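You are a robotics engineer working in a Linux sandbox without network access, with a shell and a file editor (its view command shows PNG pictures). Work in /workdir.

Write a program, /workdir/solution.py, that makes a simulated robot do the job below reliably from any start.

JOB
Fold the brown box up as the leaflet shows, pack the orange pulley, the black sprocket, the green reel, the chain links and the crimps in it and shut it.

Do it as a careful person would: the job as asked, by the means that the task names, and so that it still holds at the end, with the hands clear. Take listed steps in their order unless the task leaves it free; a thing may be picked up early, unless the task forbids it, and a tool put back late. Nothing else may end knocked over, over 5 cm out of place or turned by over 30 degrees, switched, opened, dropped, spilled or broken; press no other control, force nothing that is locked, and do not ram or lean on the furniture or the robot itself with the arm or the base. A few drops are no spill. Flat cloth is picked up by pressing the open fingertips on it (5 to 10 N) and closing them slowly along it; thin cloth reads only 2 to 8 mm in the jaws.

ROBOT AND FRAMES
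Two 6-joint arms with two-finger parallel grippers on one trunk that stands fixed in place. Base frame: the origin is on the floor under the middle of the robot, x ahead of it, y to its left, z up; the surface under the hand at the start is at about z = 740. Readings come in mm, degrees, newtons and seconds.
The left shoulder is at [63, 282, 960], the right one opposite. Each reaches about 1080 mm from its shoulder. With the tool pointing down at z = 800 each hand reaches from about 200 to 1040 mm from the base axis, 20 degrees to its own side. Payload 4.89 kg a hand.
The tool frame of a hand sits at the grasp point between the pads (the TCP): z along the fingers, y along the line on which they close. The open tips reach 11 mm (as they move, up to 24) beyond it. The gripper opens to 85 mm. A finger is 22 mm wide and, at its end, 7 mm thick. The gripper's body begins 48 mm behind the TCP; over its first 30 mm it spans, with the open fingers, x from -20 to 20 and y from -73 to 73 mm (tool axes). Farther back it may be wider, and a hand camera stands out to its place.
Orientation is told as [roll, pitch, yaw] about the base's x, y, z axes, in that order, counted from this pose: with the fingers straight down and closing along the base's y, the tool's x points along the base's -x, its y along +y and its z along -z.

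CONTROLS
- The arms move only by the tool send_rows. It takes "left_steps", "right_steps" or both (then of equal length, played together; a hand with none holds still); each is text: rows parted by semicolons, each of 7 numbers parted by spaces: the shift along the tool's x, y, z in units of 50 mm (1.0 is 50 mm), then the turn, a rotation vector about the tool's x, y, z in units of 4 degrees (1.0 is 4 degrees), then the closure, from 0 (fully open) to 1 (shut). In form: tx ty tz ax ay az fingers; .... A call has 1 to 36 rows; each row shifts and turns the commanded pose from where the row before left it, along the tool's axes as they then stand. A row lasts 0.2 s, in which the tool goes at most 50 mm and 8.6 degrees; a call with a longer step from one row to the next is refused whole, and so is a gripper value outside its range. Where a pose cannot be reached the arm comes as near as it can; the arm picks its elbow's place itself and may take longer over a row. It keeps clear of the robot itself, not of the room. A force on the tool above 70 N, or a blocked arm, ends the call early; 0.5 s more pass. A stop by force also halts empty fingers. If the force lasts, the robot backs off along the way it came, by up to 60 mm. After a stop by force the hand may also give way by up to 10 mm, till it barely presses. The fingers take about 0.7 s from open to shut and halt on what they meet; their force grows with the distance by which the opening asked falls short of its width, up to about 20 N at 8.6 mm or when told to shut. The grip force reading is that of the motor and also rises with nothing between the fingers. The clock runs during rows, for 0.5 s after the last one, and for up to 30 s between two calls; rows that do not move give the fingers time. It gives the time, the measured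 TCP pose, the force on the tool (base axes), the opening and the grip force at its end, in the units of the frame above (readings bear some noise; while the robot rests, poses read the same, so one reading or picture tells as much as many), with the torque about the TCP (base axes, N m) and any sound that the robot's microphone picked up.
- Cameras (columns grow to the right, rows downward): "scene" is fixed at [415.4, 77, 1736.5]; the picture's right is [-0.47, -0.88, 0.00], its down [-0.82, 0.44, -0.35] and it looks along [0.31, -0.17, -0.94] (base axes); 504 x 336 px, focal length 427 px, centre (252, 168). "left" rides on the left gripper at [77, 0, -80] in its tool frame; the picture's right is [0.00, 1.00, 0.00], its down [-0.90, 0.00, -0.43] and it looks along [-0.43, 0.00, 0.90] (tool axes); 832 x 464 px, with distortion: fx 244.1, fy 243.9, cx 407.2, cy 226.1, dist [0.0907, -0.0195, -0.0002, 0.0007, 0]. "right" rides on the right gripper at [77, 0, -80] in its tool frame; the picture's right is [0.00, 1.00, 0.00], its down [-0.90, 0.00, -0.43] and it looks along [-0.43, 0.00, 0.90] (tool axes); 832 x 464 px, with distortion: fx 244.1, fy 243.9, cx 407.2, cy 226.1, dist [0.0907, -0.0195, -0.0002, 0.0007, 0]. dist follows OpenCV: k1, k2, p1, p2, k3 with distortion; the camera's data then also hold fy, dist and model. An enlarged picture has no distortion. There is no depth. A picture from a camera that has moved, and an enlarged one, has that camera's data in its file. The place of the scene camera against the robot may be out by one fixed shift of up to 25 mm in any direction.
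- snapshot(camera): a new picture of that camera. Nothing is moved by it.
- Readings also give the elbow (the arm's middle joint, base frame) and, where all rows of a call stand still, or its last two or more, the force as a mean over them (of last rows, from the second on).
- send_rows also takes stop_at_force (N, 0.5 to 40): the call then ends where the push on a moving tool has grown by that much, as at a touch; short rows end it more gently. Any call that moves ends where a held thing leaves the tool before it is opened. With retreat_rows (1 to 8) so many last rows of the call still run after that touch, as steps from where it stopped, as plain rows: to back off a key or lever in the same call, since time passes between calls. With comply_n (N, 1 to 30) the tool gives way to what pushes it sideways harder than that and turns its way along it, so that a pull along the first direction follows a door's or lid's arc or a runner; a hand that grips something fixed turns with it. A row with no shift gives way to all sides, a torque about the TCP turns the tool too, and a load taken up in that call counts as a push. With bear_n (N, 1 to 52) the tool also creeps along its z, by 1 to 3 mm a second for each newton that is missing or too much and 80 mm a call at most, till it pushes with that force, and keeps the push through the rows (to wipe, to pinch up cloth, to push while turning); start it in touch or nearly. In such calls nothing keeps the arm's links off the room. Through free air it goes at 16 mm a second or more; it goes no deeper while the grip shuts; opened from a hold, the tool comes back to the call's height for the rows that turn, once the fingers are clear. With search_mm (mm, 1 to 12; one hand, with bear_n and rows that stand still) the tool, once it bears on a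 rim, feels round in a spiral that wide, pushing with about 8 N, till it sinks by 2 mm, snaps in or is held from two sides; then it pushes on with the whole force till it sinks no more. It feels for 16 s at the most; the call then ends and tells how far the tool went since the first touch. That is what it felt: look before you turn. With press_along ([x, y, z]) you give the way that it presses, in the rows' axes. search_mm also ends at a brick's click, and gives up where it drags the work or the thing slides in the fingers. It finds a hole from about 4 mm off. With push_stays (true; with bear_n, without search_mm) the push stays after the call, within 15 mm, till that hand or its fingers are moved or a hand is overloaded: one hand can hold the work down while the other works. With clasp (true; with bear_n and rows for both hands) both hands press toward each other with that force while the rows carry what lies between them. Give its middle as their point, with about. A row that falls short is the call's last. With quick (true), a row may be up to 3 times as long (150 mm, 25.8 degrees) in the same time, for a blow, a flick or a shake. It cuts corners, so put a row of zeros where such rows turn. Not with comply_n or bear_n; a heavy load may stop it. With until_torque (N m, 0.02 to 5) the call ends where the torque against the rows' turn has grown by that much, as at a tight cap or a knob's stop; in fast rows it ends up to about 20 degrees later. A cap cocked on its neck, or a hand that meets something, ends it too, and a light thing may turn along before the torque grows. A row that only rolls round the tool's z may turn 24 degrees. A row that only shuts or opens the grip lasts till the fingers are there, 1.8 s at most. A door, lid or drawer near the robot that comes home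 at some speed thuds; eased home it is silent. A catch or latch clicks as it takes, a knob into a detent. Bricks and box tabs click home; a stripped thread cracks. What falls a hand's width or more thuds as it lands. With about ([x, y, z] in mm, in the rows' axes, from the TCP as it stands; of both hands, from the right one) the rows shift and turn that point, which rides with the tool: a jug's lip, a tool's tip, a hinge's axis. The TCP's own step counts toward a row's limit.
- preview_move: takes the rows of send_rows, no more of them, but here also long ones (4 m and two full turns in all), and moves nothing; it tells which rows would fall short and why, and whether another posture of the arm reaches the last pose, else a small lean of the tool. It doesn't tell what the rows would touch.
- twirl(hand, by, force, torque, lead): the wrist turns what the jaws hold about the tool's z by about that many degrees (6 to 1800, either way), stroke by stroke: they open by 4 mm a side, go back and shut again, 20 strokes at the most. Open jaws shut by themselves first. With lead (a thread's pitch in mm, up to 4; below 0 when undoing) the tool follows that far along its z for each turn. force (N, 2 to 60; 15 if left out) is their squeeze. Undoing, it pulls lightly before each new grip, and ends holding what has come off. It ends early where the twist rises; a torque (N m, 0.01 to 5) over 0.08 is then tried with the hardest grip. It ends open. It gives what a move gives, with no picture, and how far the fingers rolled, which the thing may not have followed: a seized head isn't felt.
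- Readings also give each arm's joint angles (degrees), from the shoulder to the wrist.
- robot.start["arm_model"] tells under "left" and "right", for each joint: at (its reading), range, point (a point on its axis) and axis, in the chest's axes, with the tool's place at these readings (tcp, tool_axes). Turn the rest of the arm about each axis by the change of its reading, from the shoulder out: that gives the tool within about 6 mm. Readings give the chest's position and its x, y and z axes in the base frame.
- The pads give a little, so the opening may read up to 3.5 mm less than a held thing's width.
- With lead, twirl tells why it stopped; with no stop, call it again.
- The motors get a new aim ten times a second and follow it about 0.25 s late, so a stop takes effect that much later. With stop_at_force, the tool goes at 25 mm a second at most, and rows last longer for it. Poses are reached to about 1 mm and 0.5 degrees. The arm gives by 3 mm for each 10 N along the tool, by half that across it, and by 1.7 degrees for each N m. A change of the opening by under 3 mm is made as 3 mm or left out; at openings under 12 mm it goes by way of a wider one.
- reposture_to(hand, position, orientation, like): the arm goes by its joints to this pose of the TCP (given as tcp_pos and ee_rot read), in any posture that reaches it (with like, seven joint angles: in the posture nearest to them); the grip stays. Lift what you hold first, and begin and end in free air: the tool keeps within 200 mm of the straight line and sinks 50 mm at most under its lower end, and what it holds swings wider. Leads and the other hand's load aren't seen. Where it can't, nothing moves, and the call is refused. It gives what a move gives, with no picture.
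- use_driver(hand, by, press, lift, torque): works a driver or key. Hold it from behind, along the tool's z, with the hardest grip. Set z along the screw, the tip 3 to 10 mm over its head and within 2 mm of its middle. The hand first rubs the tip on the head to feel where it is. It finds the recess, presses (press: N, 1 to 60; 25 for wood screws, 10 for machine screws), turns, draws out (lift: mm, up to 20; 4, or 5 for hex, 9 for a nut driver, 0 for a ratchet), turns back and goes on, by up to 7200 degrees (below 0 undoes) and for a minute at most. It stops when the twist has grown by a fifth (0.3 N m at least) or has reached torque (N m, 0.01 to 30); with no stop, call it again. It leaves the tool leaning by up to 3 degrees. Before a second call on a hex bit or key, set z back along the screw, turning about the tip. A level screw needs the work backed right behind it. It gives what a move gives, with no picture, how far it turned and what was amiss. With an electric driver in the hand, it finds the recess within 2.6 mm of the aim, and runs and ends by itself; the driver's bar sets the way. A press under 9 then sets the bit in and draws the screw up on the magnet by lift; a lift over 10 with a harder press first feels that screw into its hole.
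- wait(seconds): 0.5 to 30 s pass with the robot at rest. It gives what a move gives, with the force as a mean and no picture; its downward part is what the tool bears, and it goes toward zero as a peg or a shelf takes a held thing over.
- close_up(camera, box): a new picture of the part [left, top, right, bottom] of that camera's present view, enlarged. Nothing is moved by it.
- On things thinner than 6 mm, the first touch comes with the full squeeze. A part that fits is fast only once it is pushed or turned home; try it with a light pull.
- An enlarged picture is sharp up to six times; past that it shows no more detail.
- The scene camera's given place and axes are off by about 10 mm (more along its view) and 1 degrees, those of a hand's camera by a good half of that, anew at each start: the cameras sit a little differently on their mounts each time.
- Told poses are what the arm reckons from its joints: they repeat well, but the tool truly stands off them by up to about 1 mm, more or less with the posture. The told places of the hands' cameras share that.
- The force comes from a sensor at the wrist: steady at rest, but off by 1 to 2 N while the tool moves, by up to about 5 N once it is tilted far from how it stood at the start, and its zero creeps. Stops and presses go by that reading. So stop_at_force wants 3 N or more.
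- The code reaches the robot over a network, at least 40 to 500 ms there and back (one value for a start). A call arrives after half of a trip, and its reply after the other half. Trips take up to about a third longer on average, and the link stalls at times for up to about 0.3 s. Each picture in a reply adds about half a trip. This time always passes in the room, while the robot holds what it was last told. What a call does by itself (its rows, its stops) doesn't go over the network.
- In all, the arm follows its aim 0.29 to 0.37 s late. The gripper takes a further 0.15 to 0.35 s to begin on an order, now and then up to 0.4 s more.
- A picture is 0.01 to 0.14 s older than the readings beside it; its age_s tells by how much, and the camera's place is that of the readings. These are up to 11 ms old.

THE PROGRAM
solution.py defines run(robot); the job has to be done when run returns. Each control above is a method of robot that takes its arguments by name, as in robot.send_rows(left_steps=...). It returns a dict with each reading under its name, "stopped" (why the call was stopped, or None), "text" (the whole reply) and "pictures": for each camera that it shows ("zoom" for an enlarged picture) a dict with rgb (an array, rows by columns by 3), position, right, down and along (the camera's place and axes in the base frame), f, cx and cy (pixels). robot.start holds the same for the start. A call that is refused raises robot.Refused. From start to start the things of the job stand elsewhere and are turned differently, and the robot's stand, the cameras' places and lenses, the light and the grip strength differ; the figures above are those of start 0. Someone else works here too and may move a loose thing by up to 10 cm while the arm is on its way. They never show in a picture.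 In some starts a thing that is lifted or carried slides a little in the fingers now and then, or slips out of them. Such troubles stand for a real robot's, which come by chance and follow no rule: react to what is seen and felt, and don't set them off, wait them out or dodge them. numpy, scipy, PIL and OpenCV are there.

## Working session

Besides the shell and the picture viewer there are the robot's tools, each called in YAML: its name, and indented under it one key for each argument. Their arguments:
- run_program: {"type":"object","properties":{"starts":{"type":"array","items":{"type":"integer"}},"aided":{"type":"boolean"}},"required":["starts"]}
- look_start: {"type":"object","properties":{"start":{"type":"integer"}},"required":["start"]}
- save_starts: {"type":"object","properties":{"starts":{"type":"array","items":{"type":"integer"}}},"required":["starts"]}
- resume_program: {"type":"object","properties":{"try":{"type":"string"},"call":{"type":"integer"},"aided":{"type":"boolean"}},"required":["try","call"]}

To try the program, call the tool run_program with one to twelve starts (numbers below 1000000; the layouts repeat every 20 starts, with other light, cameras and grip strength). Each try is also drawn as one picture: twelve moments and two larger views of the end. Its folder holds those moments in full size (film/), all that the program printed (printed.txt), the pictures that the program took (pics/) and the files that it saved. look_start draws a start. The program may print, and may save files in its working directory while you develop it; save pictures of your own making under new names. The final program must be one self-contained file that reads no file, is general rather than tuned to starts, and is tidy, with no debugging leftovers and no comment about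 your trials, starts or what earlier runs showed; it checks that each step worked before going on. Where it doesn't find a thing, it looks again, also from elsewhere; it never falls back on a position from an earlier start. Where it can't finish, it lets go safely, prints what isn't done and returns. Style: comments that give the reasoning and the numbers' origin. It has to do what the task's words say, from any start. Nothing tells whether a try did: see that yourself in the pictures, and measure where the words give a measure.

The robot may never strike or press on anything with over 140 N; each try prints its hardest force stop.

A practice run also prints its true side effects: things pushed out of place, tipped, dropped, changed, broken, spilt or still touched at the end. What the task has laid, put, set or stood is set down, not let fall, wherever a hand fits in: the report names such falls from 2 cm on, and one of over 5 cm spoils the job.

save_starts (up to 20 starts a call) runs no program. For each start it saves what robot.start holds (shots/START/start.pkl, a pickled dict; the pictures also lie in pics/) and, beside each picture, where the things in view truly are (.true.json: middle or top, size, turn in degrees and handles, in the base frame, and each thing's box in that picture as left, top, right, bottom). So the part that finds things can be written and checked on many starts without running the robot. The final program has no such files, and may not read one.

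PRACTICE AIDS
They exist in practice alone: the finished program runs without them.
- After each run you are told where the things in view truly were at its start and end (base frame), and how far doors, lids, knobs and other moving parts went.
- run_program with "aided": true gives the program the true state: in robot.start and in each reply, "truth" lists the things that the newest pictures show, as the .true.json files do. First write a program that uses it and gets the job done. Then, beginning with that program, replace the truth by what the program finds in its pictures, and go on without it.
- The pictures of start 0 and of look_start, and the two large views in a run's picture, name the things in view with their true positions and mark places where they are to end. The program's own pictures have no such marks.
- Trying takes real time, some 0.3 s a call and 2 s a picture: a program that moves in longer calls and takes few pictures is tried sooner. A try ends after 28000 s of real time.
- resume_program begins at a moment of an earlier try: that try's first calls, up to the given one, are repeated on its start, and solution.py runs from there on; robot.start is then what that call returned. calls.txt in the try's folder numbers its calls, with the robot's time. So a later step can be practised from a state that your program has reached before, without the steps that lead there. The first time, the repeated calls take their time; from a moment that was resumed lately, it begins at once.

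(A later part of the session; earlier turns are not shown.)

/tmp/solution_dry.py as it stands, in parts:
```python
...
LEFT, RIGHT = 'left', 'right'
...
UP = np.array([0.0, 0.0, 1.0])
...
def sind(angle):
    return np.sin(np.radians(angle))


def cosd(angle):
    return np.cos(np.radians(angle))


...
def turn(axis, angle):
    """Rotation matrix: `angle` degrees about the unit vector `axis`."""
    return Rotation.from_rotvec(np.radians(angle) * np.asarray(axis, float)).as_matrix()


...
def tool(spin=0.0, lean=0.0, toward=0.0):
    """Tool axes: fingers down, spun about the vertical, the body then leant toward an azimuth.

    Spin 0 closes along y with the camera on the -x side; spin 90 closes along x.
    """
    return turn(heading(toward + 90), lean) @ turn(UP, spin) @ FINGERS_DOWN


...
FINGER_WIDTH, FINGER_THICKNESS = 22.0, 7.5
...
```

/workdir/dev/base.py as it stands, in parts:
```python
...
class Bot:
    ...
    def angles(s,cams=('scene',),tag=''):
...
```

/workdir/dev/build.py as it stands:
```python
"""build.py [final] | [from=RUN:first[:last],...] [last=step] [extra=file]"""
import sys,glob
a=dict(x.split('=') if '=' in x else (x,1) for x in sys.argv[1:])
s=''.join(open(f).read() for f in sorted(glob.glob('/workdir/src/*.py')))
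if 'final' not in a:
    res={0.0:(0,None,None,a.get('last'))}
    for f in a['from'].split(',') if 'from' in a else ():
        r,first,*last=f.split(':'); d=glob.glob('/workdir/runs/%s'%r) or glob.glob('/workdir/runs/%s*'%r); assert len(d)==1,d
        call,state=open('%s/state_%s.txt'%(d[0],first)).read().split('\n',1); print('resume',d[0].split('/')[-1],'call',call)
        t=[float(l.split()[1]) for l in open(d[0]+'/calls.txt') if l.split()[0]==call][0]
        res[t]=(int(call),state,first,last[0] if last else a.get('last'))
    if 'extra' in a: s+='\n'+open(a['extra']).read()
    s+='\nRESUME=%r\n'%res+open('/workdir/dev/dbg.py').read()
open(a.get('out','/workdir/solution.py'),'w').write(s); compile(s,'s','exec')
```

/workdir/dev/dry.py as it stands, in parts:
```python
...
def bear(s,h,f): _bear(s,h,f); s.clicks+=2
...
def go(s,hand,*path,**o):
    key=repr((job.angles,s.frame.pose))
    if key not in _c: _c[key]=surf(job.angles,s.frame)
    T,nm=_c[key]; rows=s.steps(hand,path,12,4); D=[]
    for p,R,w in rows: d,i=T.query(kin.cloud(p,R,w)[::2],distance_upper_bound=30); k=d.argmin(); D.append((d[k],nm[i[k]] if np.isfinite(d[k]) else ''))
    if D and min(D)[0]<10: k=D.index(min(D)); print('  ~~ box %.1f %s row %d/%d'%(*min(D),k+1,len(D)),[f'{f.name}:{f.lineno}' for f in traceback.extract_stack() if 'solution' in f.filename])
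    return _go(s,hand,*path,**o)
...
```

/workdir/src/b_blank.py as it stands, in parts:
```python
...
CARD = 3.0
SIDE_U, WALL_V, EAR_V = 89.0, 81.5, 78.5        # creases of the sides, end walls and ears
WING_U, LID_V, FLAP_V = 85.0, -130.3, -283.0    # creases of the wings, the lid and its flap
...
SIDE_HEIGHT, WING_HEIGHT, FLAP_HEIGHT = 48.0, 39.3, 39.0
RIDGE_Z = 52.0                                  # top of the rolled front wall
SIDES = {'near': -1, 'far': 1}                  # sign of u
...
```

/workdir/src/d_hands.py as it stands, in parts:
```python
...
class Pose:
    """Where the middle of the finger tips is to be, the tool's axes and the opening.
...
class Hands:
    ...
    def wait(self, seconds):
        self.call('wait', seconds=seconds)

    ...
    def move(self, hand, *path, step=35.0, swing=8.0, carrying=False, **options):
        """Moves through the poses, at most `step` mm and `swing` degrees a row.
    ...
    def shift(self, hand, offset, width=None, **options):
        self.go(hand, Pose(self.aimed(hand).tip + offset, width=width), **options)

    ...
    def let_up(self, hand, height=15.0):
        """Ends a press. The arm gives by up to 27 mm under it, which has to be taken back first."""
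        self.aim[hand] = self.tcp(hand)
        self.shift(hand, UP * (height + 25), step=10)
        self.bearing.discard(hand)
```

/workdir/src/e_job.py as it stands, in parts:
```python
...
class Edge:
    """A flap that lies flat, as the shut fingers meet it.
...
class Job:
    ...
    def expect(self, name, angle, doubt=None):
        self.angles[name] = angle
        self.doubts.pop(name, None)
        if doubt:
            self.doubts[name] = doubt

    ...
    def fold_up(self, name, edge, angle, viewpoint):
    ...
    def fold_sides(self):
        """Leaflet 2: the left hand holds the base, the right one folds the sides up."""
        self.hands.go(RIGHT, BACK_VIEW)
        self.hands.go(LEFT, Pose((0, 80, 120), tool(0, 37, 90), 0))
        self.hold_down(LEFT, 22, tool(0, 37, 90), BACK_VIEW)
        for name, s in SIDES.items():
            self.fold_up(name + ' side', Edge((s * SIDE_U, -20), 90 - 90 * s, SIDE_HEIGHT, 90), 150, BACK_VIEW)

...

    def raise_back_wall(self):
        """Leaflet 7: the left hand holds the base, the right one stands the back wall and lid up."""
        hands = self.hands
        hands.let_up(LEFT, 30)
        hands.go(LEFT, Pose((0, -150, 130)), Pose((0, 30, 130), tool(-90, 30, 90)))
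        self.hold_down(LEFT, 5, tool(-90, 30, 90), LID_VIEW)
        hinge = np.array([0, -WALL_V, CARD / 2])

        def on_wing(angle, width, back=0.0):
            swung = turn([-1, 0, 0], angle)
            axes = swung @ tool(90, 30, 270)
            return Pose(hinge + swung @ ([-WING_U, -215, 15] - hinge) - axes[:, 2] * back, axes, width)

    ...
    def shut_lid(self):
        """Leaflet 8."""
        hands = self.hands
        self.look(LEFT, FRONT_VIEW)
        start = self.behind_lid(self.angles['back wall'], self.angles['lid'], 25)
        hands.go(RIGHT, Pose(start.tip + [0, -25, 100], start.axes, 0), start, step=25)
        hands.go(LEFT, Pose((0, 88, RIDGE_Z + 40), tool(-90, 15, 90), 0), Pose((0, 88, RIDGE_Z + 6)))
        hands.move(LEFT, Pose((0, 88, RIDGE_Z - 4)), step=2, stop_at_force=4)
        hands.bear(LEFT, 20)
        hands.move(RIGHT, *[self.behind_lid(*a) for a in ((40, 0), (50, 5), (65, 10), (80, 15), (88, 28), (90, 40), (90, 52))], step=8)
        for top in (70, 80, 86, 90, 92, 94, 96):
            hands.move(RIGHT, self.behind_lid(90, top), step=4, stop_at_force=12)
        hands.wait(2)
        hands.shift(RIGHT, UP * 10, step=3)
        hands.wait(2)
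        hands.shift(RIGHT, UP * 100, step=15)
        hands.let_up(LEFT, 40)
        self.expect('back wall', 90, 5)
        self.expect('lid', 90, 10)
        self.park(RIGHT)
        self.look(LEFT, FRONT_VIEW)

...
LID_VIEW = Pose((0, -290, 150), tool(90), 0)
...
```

resume_program:
  try: "040_start2"
  call: 137
  aided: true

```text
start 2: the program ran to its end; ended at 686 s after 115 calls; force stops 0; side effects: none; picture: runs/048_start2/film.png
truly, at the start (base frame, mm): brown box middle [828.0, -193.0, 741.0], turned -176.0 degrees; orange pulley middle [765.0, 170.0, 758.0], turned -90.0 degrees; brown box inside top [828.0, -194.0, 743.0], turned -176.0 degrees; black sprocket middle [805.0, 90.0, 758.0], turned -90.0 degrees; green reel middle [850.0, 170.0, 759.0], turned -90.0 degrees; chain links middle [895.0, 90.0, 759.0], turned -90.0 degrees; crimps middle [940.0, 170.0, 759.0], turned -90.0 degrees; brown box right back ear middle [723.0, -306.0, 741.0], turned to 0.0 degrees (shut 90.0, open 0.0); brown box right side middle [715.0, -201.0, 741.0], turned to 0.0 degrees (shut 90.0, open 0.0); brown box right lid wing middle [742.0, -409.0, 741.0], turned to 0.0 degrees (shut 90.0, open 0.0); brown box right front ear middle [707.0, -94.0, 741.0], turned to -0.0 degrees (shut 90.0, open 0.0); brown box back wall middle [836.0, -298.0, 741.0], turned to -0.0 degrees (shut 90.0, open 0.0); brown box lid middle [844.0, -398.0, 741.0], turned to 0.0 degrees (shut 90.0, open 0.0); brown box front wall middle [820.0, -87.0, 741.0], turned to -0.0 degrees (shut 90.0, open 0.0); brown box wall top middle [817.0, -60.0, 741.0], turned to -0.0 degrees (shut 90.0, open 0.0); brown box inner wall middle [815.0, -33.0, 741.0], turned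 to 0.0 degrees (shut 90.0, open 0.0)
truly, at the end (base frame, mm): brown box middle [736.0, -101.0, 741.0], turned -178.0 degrees; orange pulley middle [765.0, 170.0, 758.0], turned -90.0 degrees; brown box inside top [736.0, -102.0, 743.0], turned -178.0 degrees; black sprocket middle [805.0, 90.0, 758.0], turned -90.0 degrees; green reel middle [850.0, 170.0, 759.0], turned -90.0 degrees; chain links middle [895.0, 90.0, 759.0], turned -90.0 degrees; crimps middle [940.0, 170.0, 759.0], turned -90.0 degrees; brown box wall top middle [733.0, -22.0, 790.0], turned to 83.3 degrees (shut 90.0, open 0.0); brown box front wall middle [733.0, -19.0, 766.0], turned to 89.4 degrees (shut 90.0, open 0.0); brown box inner wall middle [733.0, -26.0, 767.0], turned to 95.8 degrees (shut 90.0, open 0.0); brown box lid flap middle [742.0, -277.0, 911.0], turned to 102.8 degrees (shut 90.0, open 0.0); brown box right lid wing middle [650.0, -247.0, 851.0], turned to 71.6 degrees (shut 90.0, open 0.0); brown box lid middle [741.0, -257.0, 839.0], turned to 18.6 degrees (shut 90.0, open 0.0); brown box left side middle [825.0, -98.0, 766.0], turned to 88.9 degrees (shut 90.0, open 0.0); brown box right side middle [647.0, -104.0, 766.0], turned to 88.9 degrees (shut 90.0, open 0.0); goods board middle [850.0, 130.0, 745.0], turned -90.0 degrees
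truly, parts that move: brown box right back ear turns from 90 (shut) to 0 (open) degrees: 0 at the start, 0 to 93.4 on the way, 93.4 at the end; brown box right side turns from 90 (shut) to 0 (open) degrees: 0 at the start, 0 to 89 on the way, 88.9 at the end; brown box right lid wing turns from 90 (shut) to 0 (open) degrees: 0 at the start, 0 to 121.9 on the way, 71.6 at the end; brown box right front ear turns from 90 (shut) to 0 (open) degrees: -0 at the start, -0 to 89.6 on the way, 89.6 at the end; brown box back wall turns from 90 (shut) to 0 (open) degrees: -0 at the start, -0.2 to 90.6 on the way, 41.1 at the end; brown box lid turns from 90 (shut) to 0 (open) degrees: 0 at the start, -1.9 to 41.8 on the way, 18.6 at the end; brown box front wall turns from 90 (shut) to 0 (open) degrees: -0 at the start, -0 to 90.6 on the way, 89.4 at the end; brown box wall top turns from 90 (shut) to 0 (open) degrees: -0 at the start, -0 to 85.6 on the way, 83.3 at the end
/89
  169 r (109, 0) [ 732.3 -101.9    1.1] err [-0.5 -1.4  0.1] nbe 87/93
  180 r (108, 0) [ 734.9 -101.8    1.6] err [-0.2 -0.8  0. ] nw 73/72 nbe 87/93
  191 r (105, 0) [ 734.6 -101.9    1.4] err [-0.5 -0.8  0. ] fw 74/73 nbe 87/93
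  202 r (127, 0) [ 734.8 -100.9    1.3] err [-0.2  0.1 -0.1] flap 103/103 nbe 87/93
== raise_back_wall call 202 t 553
  207 r (133, 0) [ 733.2 -101.1    1.3] err [ 0.2 -0.2 -0.1] iw 97/94 fw 90/89 nbe 87/93
  212 r (134, 0) [ 733.4 -100.5    1.3] err [-0.4  0.5  0.1] nbe 87/93
  220 r (174, 0) [734.2 -99.7   1.2] err [ 0.2  1.5 -0.1] nbe 87/93 bw 22/24
  228 l (172, 0) [734.  -99.8   1.2] err [ 0.   0.9 -0.1] lid 3/3 bw 40/36
== shut_lid call 228 t 631
  230 l (159, 0) [734.4 -99.5   1.2] err [ 0.4  1.2 -0.1] flap 109/103
  251 l (161, 0) [735.6 -99.8   1.7] err [-0.4  1.1 -0.2] ridge 82/83 iw 97/96 flap 109/103 lid 89/19
The box is folded, packed and shut.
  252 end [735.6 -99.8   1.7] err [-0.4  1.1 -0.2] flap 109/103 lid 89/19
calls 252 t 685.2 cpu 2
```

```bash
cd /workdir && sed -n '/^17[3-7] /p;/^19[5-9] /p;/^21[3-9] /p;/^2[2-9][0-9] /p' runs/048_start2/trace.txt | cut -c1-190 | sed 's/raise_back_wall/rbw/'
```

```text
173 t449 crease:818 lift_edge:803 | r tip [-128.1 -235.6   -3.2] aim [-122.8 -235.    -3.2] F [-14.8  -3.4   3. ] w 0.0 g 30  
174 t454 crease:818 lift_edge:804 | r tip [-117.7 -235.7   22.1] aim [-112.5 -235.    21.6] F [-14.1  -2.7   3.6] w 0.0 g 30 nw=40 
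175 t456 crease:818 lift_edge:808 | r tip [-141.3 -235.2   -2. ] aim [-140.8 -235.    -2.2] F [ 0.5 -0.2 -0.3] w 0.0 g 31 nw=16 
176 t462 fold_up:831 crease:824 | r tip [ -75.  -234.5   25. ] aim [ -74.  -235.    24.3] F [-4.1  0.1  2.4] w 0.0 g 30 nw=121 
177 t471 fold_up:831 crease:825 | l tip [   4.4 -200.     5. ] aim [   0.7 -199.5    5. ] F [ 1.1  0.3 45.3] w 0.0 g 30 r tip [ -74.5 -234.6   24.7] aim [ -74.  -235.    24.3] F [-3.4  1.1  
195 t523 crease:818 lift_edge:803 | r tip [   0.7 -326.1    0.2] aim [   0.  -319.5   -0.4] F [ -1.9 -15.1   0.8] w 0.0 g 30  
196 t528 crease:818 lift_edge:804 | r tip [   0.4 -314.8   26.9] aim [   0.  -309.6   24.2] F [ -2.4 -12.2   6.4] w 0.0 g 31 flap=44 
197 t530 crease:818 lift_edge:808 | r tip [   0.4 -338.5    0.9] aim [  -0.  -338.5    0.6] F [ 0.1  0.2 -0.6] w 0.0 g 31 flap=18 
198 t537 fold_up:831 crease:824 | r tip [   0.2 -261.     5.4] aim [   0.  -261.6    4. ] F [-0.5  0.4  4.8] w 0.0 g 31 flap=172 
199 t546 fold_up:831 crease:825 | l tip [   0.4 -200.     4.9] aim [  -2.5 -199.5    5. ] F [-1.2  0.3 45.7] w 0.0 g 30 r tip [   0.2 -261.     5.4] aim [   0.  -261.6    4. ] F [-0.6  0.5  
213 t580 rbw:1010 | r tip [ -84.4 -215.2   14.8] aim [ -85. -215.   15.] F [ 1.  -1.3 -0.9] w 30.0 g 0  
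214 t582 rbw:1011 | r tip [ -84.7 -214.8   15.5] aim [ -85. -215.   15.] F [0.9 1.1 2. ] w 3.1 g 33 nw=90 
215 t587 rbw:1012 | r tip [ -84.4 -136.3  123.4] aim [ -85.  -136.6  123.9] F [ 0.7  3.7 -7.9] w 3.1 g 33  
216 t591 rbw:1013 | l tip [-0.2  4.   7.1] aim [-0.5  4.2  7.1] F [-10.6   2.5  45.5] w 0.0 g 28 r tip [ -84.3 -136.1  123.5] aim [ -85.  -136.6  123.9] F [ 0.7  3.9 -7.7] w 3.1 
217 t594 rbw:1014 | r tip [ -84.5 -193.3   76.3] aim [ -85.  -194.3   74.1] F [ 1.3  6.  -1.9] w 2.7 g 33 lid=-2 
218 t598 rbw:1015 | r tip [ -85.2 -198.3  145.2] aim [ -85. -198.  144.] F [-1.4  1.9 -0.3] w 30.0 g 0 nw=72 
219 t600 rbw:1017 look:657 | r tip [  -0.6 -299.8  230.7] aim [   0. -300.  230.] F [-0.3 -0.8  0.9] w 0.0 g 28 bw=24 
221 t605 rbw:1019 | r tip [   1.3 -284.5   37.3] aim [   0.  -284.2   37.7] F [ 1.2 -1.8 -0.5] w 0.0 g 28  
222 t614 rbw:1020 | r tip [ -0.2 -77.7 172.8] aim [ -0.  -78.2 173.4] F [ 1.1 -0.5 -0.3] w 0.0 g 28 lid=9 bw=88 
223 t616 rbw:1020 | r tip [  0.  -50.9 170.7] aim [ -0.  -50.9 171.1] F [ 0.4 -0.9 -0.7] w 0.0 g 28 lid=16 bw=91 
224 t620 rbw:1022 | l tip [-0.2  2.7  7.2] aim [-1.4  3.4  7.1] F [-8.1  2.  44.6] w 0.0 g 28 r tip [ -0.  -51.  170.7] aim [ -0.  -50.9 171.1] F [ 0.7 -0.6 -0.2] w 0.0 g 28  
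225 t625 rbw:1023 | r tip [  -0.1 -267.3   73.8] aim [   0.  -267.3   73.9] F [0.6 1.5 0. ] w 0.0 g 28 lid=3 
226 t628 rbw:1026 let_up:590 | l tip [-1.   1.7 77.1] aim [ -0.1   2.6 102.2] F [-0.5 -0.7 -0.4] w 0.0 g 31  
227 t631 rbw:1027 look:657 | l tip [  0.2 130.  150.5] aim [ -0. 130. 150.] F [-0.2  0.6 -0.4] w 0.0 g 30 bw=36 
229 t633 shut_lid:1032 look:657 | l tip [  0.3 130.1 150.4] aim [  0. 130. 150.] F [0.1 0.4 0.2] w 0.0 g 30  
231 t638 shut_lid:1034 | r tip [  -0.3 -254.7   89. ] aim [   0.  -255.2   89.5] F [ 0.1 -0.5  0.2] w 0.0 g 28  
232 t640 shut_lid:1035 | l tip [-0.4 88.5 57.5] aim [ 0. 88. 58.] F [ 0.8 -0.6  0. ] w 0.0 g 31  
233 t642 shut_lid:1036 | l tip [-0.1 87.  48.2] aim [ 0. 88. 48.] F [-0.2  1.1  0.6] w 0.0 g 28  
234 t646 shut_lid:1037 bear:581 | l tip [ 0.2 86.8 47.5] aim [ 0. 88. 48.] F [-5.   2.8 17.7] w 0.0 g 28  
235 t654 shut_lid:1038 | r tip [ -1.  -17.2 155.4] aim [  0.  -15.6 155.8] F [-0.9 -1.9  0.1] w 0.0 g 28 lid=32 
236 t656 shut_lid:1038 | r tip [ -0.4   7.8 144.2] aim [  0.   16.  129.7] F [ -7.9 -18.2  30.9] w 0.0 g 28 lid=42 
237 t658 shut_lid:1040 | r tip [  0.4   8.8 145.8] aim [ 0.  35.7 95.9] F [-4.2 -5.1  4.6] w 0.0 g 28 ridge=83 iw=96 ['stopped in row 4 (right hand): the force on the tool changed']
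238 t659 shut_lid:1040 | r tip [  0.8   8.  145.8] aim [ 0.  41.6 76.1] F [-2.5 -3.8  2.3] w 0.0 g 28  ['stopped in row 4 (right hand): the force on the tool changed']
239 t661 shut_lid:1040 | r tip [  1.    7.9 146. ] aim [ 0.  43.6 63.8] F [-1.9 -3.8  1.7] w 0.0 g 28  ['stopped in row 4 (right hand): the force on the tool changed']
240 t662 shut_lid:1040 | r tip [  1.2   7.6 145.9] aim [ 0.  44.2 55.6] F [-1.1 -3.1  1.6] w 0.0 g 28  ['stopped in row 4 (right hand): the force on the tool changed']
241 t664 shut_lid:1040 | r tip [  1.3   7.8 145.9] aim [-0.  44.3 51.4] F [-0.6 -3.5  1.8] w 0.0 g 28  ['stopped in row 4 (right hand): the force on the tool changed']
242 t665 shut_lid:1040 | r tip [  1.4   7.4 145.9] aim [-0.  44.3 47.2] F [-0.6 -3.5  1. ] w 0.0 g 28  ['stopped in row 4 (right hand): the force on the tool changed']
243 t667 shut_lid:1040 | r tip [  1.5   7.4 145.8] aim [ 0.  44.1 43. ] F [-0.6 -3.1  1.2] w 0.0 g 28  ['stopped in row 4 (right hand): the force on the tool changed']
244 t670 shut_lid:1041 | l tip [ 1.7 89.6 47.8] aim [ 0.2 86.8 47.5] F [-1.4  6.4 19.2] w 0.0 g 28 r tip [  1.4   7.7 146.1] aim [  1.5   7.4 145.8] F [ 1.1 -2.6  1.3] w 0.0 g 28  
245 t672 shut_lid:1042 | r tip [  0.7   8.7 154.9] aim [  1.5   7.4 155.8] F [-0.6 -1.2 -1.1] w 0.0 g 28  
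246 t675 shut_lid:1043 | l tip [ 1.5 87.5 47.7] aim [ 0.2 86.8 47.5] F [-0.4  2.6 17.9] w 0.0 g 28 r tip [  0.7   8.7 154.8] aim [  0.7   8.7 154.9] F [-0.  -0.2  0.1] w 0.0 g 28  
247 t678 shut_lid:1044 | r tip [  1.3   9.3 255.1] aim [  0.7   8.7 254.9] F [ 0.6  0.7 -0.2] w 0.0 g 28 bw=41 
248 t680 shut_lid:1045 let_up:590 | l tip [ -0.4  87.2 101.7] aim [  1.5  87.4 112.8] F [ 0.2  0.2 -0.7] w 0.0 g 31  
249 t683 shut_lid:1048 park:716 | r tip [-119.7 -260.3  221. ] aim [-120. -260.  220.] F [-1.4  2.2  1.1] w 0.0 g 28  
250 t685 shut_lid:1049 look:657 | l tip [  0.3 130.  150.9] aim [  0. 130. 150.] F [-1.5 -0.5  0. ] w 0.0 g 30 lid=19 
```

View /workdir/runs/048_start2/film.png

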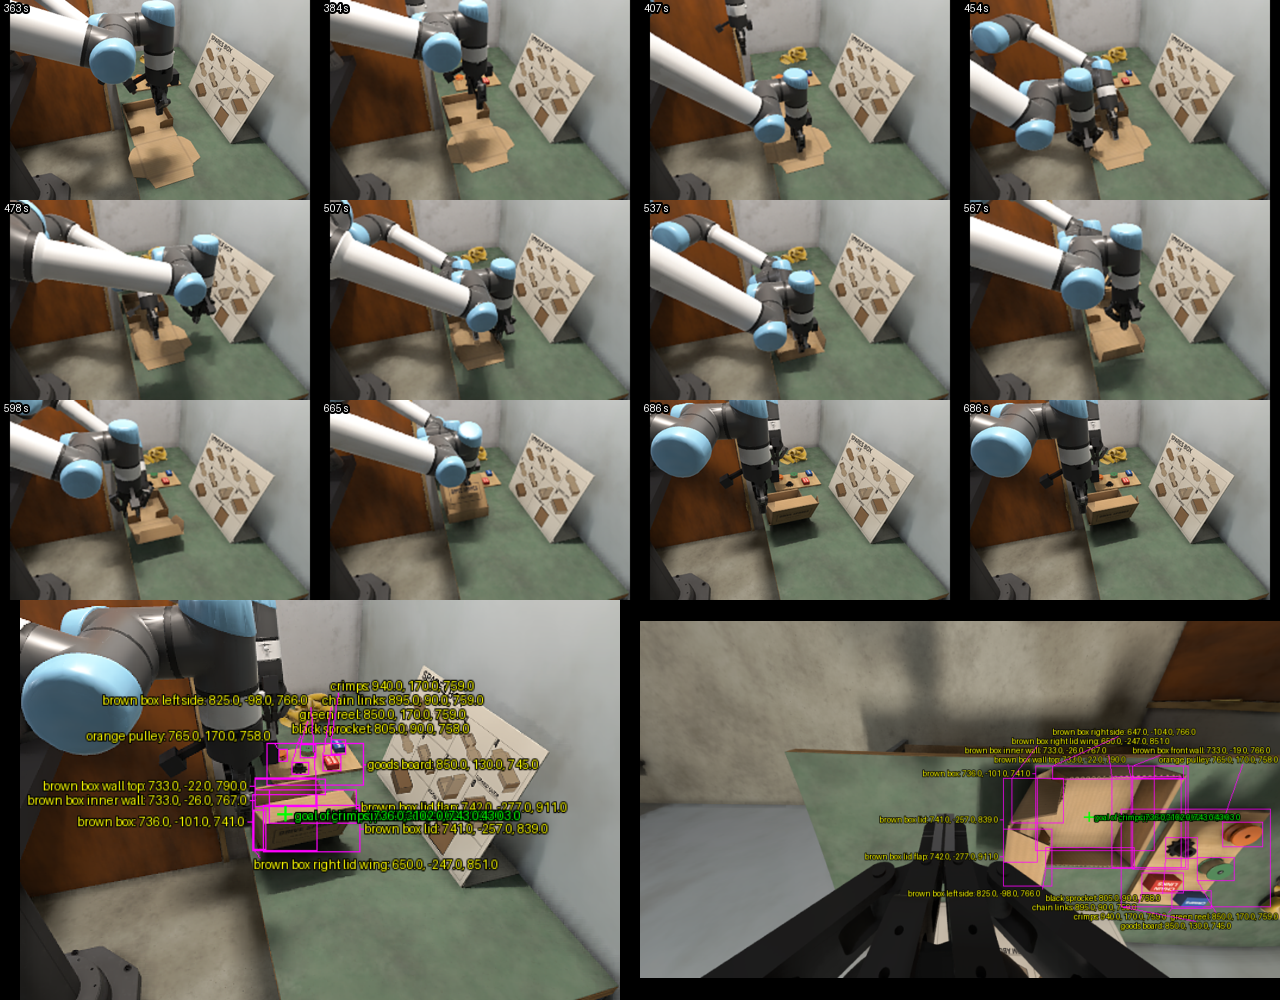

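```bash
cd /workdir && python3 - <<'E'
p='/workdir/src/e_job.py'; s=open(p).read()
old=s[s.index("        for name, s in SIDES.items():\n            self.fold_up(name + ' wing'"):s.index("    def raise_back_wall(")]
new='''        # Only friction keeps the lid shut. The near wing is folded less, to press on its side;
        # the far one has to stay upright, to pass inside its side by itself.
        for (name, s), angle in zip(SIDES.items(), (120, 157)):
            self.fold_up(name + ' wing', Edge((s * WING_U, -235), 90 - 90 * s, WING_HEIGHT, 90), angle, LID_VIEW)
        self.fold_up('flap', Edge((0, FLAP_V), 270, FLAP_HEIGHT, 0), 150, LID_VIEW)

    @staticmethod
    def behind_lid(wall, lid, gap=0.0, width=0.0, dip=0.0):
        """The right hand with a finger on the lid's outside, with the creases at these angles.

        It touches 32 mm from the lid's end; until the lid is as steep as the fingers, the end
        rides on their side instead. The second finger is `dip` mm lower, beside the near wing.
        """
        def direction(angle):
            return np.array([0, -cosd(angle), sind(angle)])

        axes = tool(90, 30, 270)
        end = (np.array([-31, -WALL_V, CARD / 2]) + (-LID_V - WALL_V) * direction(wall)
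               + (LID_V - FLAP_V) * direction(wall + lid))
        slope = max(60, wall + lid)
        out = direction(slope - 90)
        finger = end - 32 * direction(slope) + out * (CARD / 2 + gap + FINGER_WIDTH / 2 * abs(axes[:, 0] @ out))
        if dip:
            axes = axes @ turn([1, 0, 0], np.degrees(np.arcsin(dip / width)))
        return Pose(finger + axes[:, 1] * width / 2, axes, width)

'''
s=s.replace(old,new)
s=s.replace("([-WING_U, -215, 15] - hinge)","([WING_U, -215, 15] - hinge)")
old=s[s.index("        hands.go(LEFT, Pose((0, 88, RIDGE_Z + 40)"):s.index("        self.expect('back wall', 90, 5)")]
new='''        hands.go(LEFT, Pose((10, 83.5, RIDGE_Z + 40), tool(-90, 15, 90), 0), Pose((10, 83.5, RIDGE_Z + 6)))
        hands.move(LEFT, Pose((10, 83.5, RIDGE_Z - 4)), step=2, stop_at_force=4)
        hands.bear(LEFT, 20)
        hands.move(RIGHT, *[self.behind_lid(*a) for a in ((40, 0), (50, 5), (65, 10), (80, 15), (88, 26))], step=8)
        hands.move(RIGHT, *[self.behind_lid(88, 26, 0, *fingers) for fingers in ((85, 0), (85, 25), (60, 25))], step=5, swing=4)
        for lid in (36, 44, 52, 60):
            hands.move(RIGHT, self.behind_lid(90, lid, 0, 60, 25), step=4, stop_at_force=12)
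        hands.move(RIGHT, *[self.behind_lid(90, 60, 0, *fingers) for fingers in ((75, 25), (75, 0), (0, 0))], step=5, swing=4)
        for lid in (68, 72, 76, 82):
            hands.move(RIGHT, self.behind_lid(90, lid), step=4, stop_at_force=12)
        hands.let_up(LEFT, 0)
        hands.go(LEFT, Pose((10, 150, 100)))
        for lid in (86, 90, 92, 94, 96):
            hands.move(RIGHT, self.behind_lid(90, lid), step=4, stop_at_force=12)
        hands.wait(2)
        hands.shift(RIGHT, UP * 100, step=15)
        hands.wait(30)
        hands.wait(30)
'''
s=s.replace(old,new)
open(p,'w').write(s)
E
python3 dev/dry.py 2 2>&1 | tail -8 | cut -c1-150; python3 dev/build.py from=040_start2:fold_lid_flaps
```

```text
fold_lid_flaps 115 236
  ~~ box 4.3 near wing row 5/5 ['fold_lid_flaps:976', 'fold_up:831', 'crease:818', 'lift_edge:808']
  ~~ box 7.2 far wing row 5/5 ['fold_lid_flaps:976', 'fold_up:831', 'crease:818', 'lift_edge:808']
  ~~ box 4.3 flap row 5/5 ['fold_lid_flaps:977', 'fold_up:831', 'crease:818', 'lift_edge:808']
raise_back_wall 156 341
  ~~ box 0.4 flap row 20/22 ['raise_back_wall:1026']
shut_lid 176 389
  ~~ box 9.0 ridge row 1/3 ['shut_lid:1048', 'let_up:590', 'shift:574']
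resume 040_start2 call 137
```

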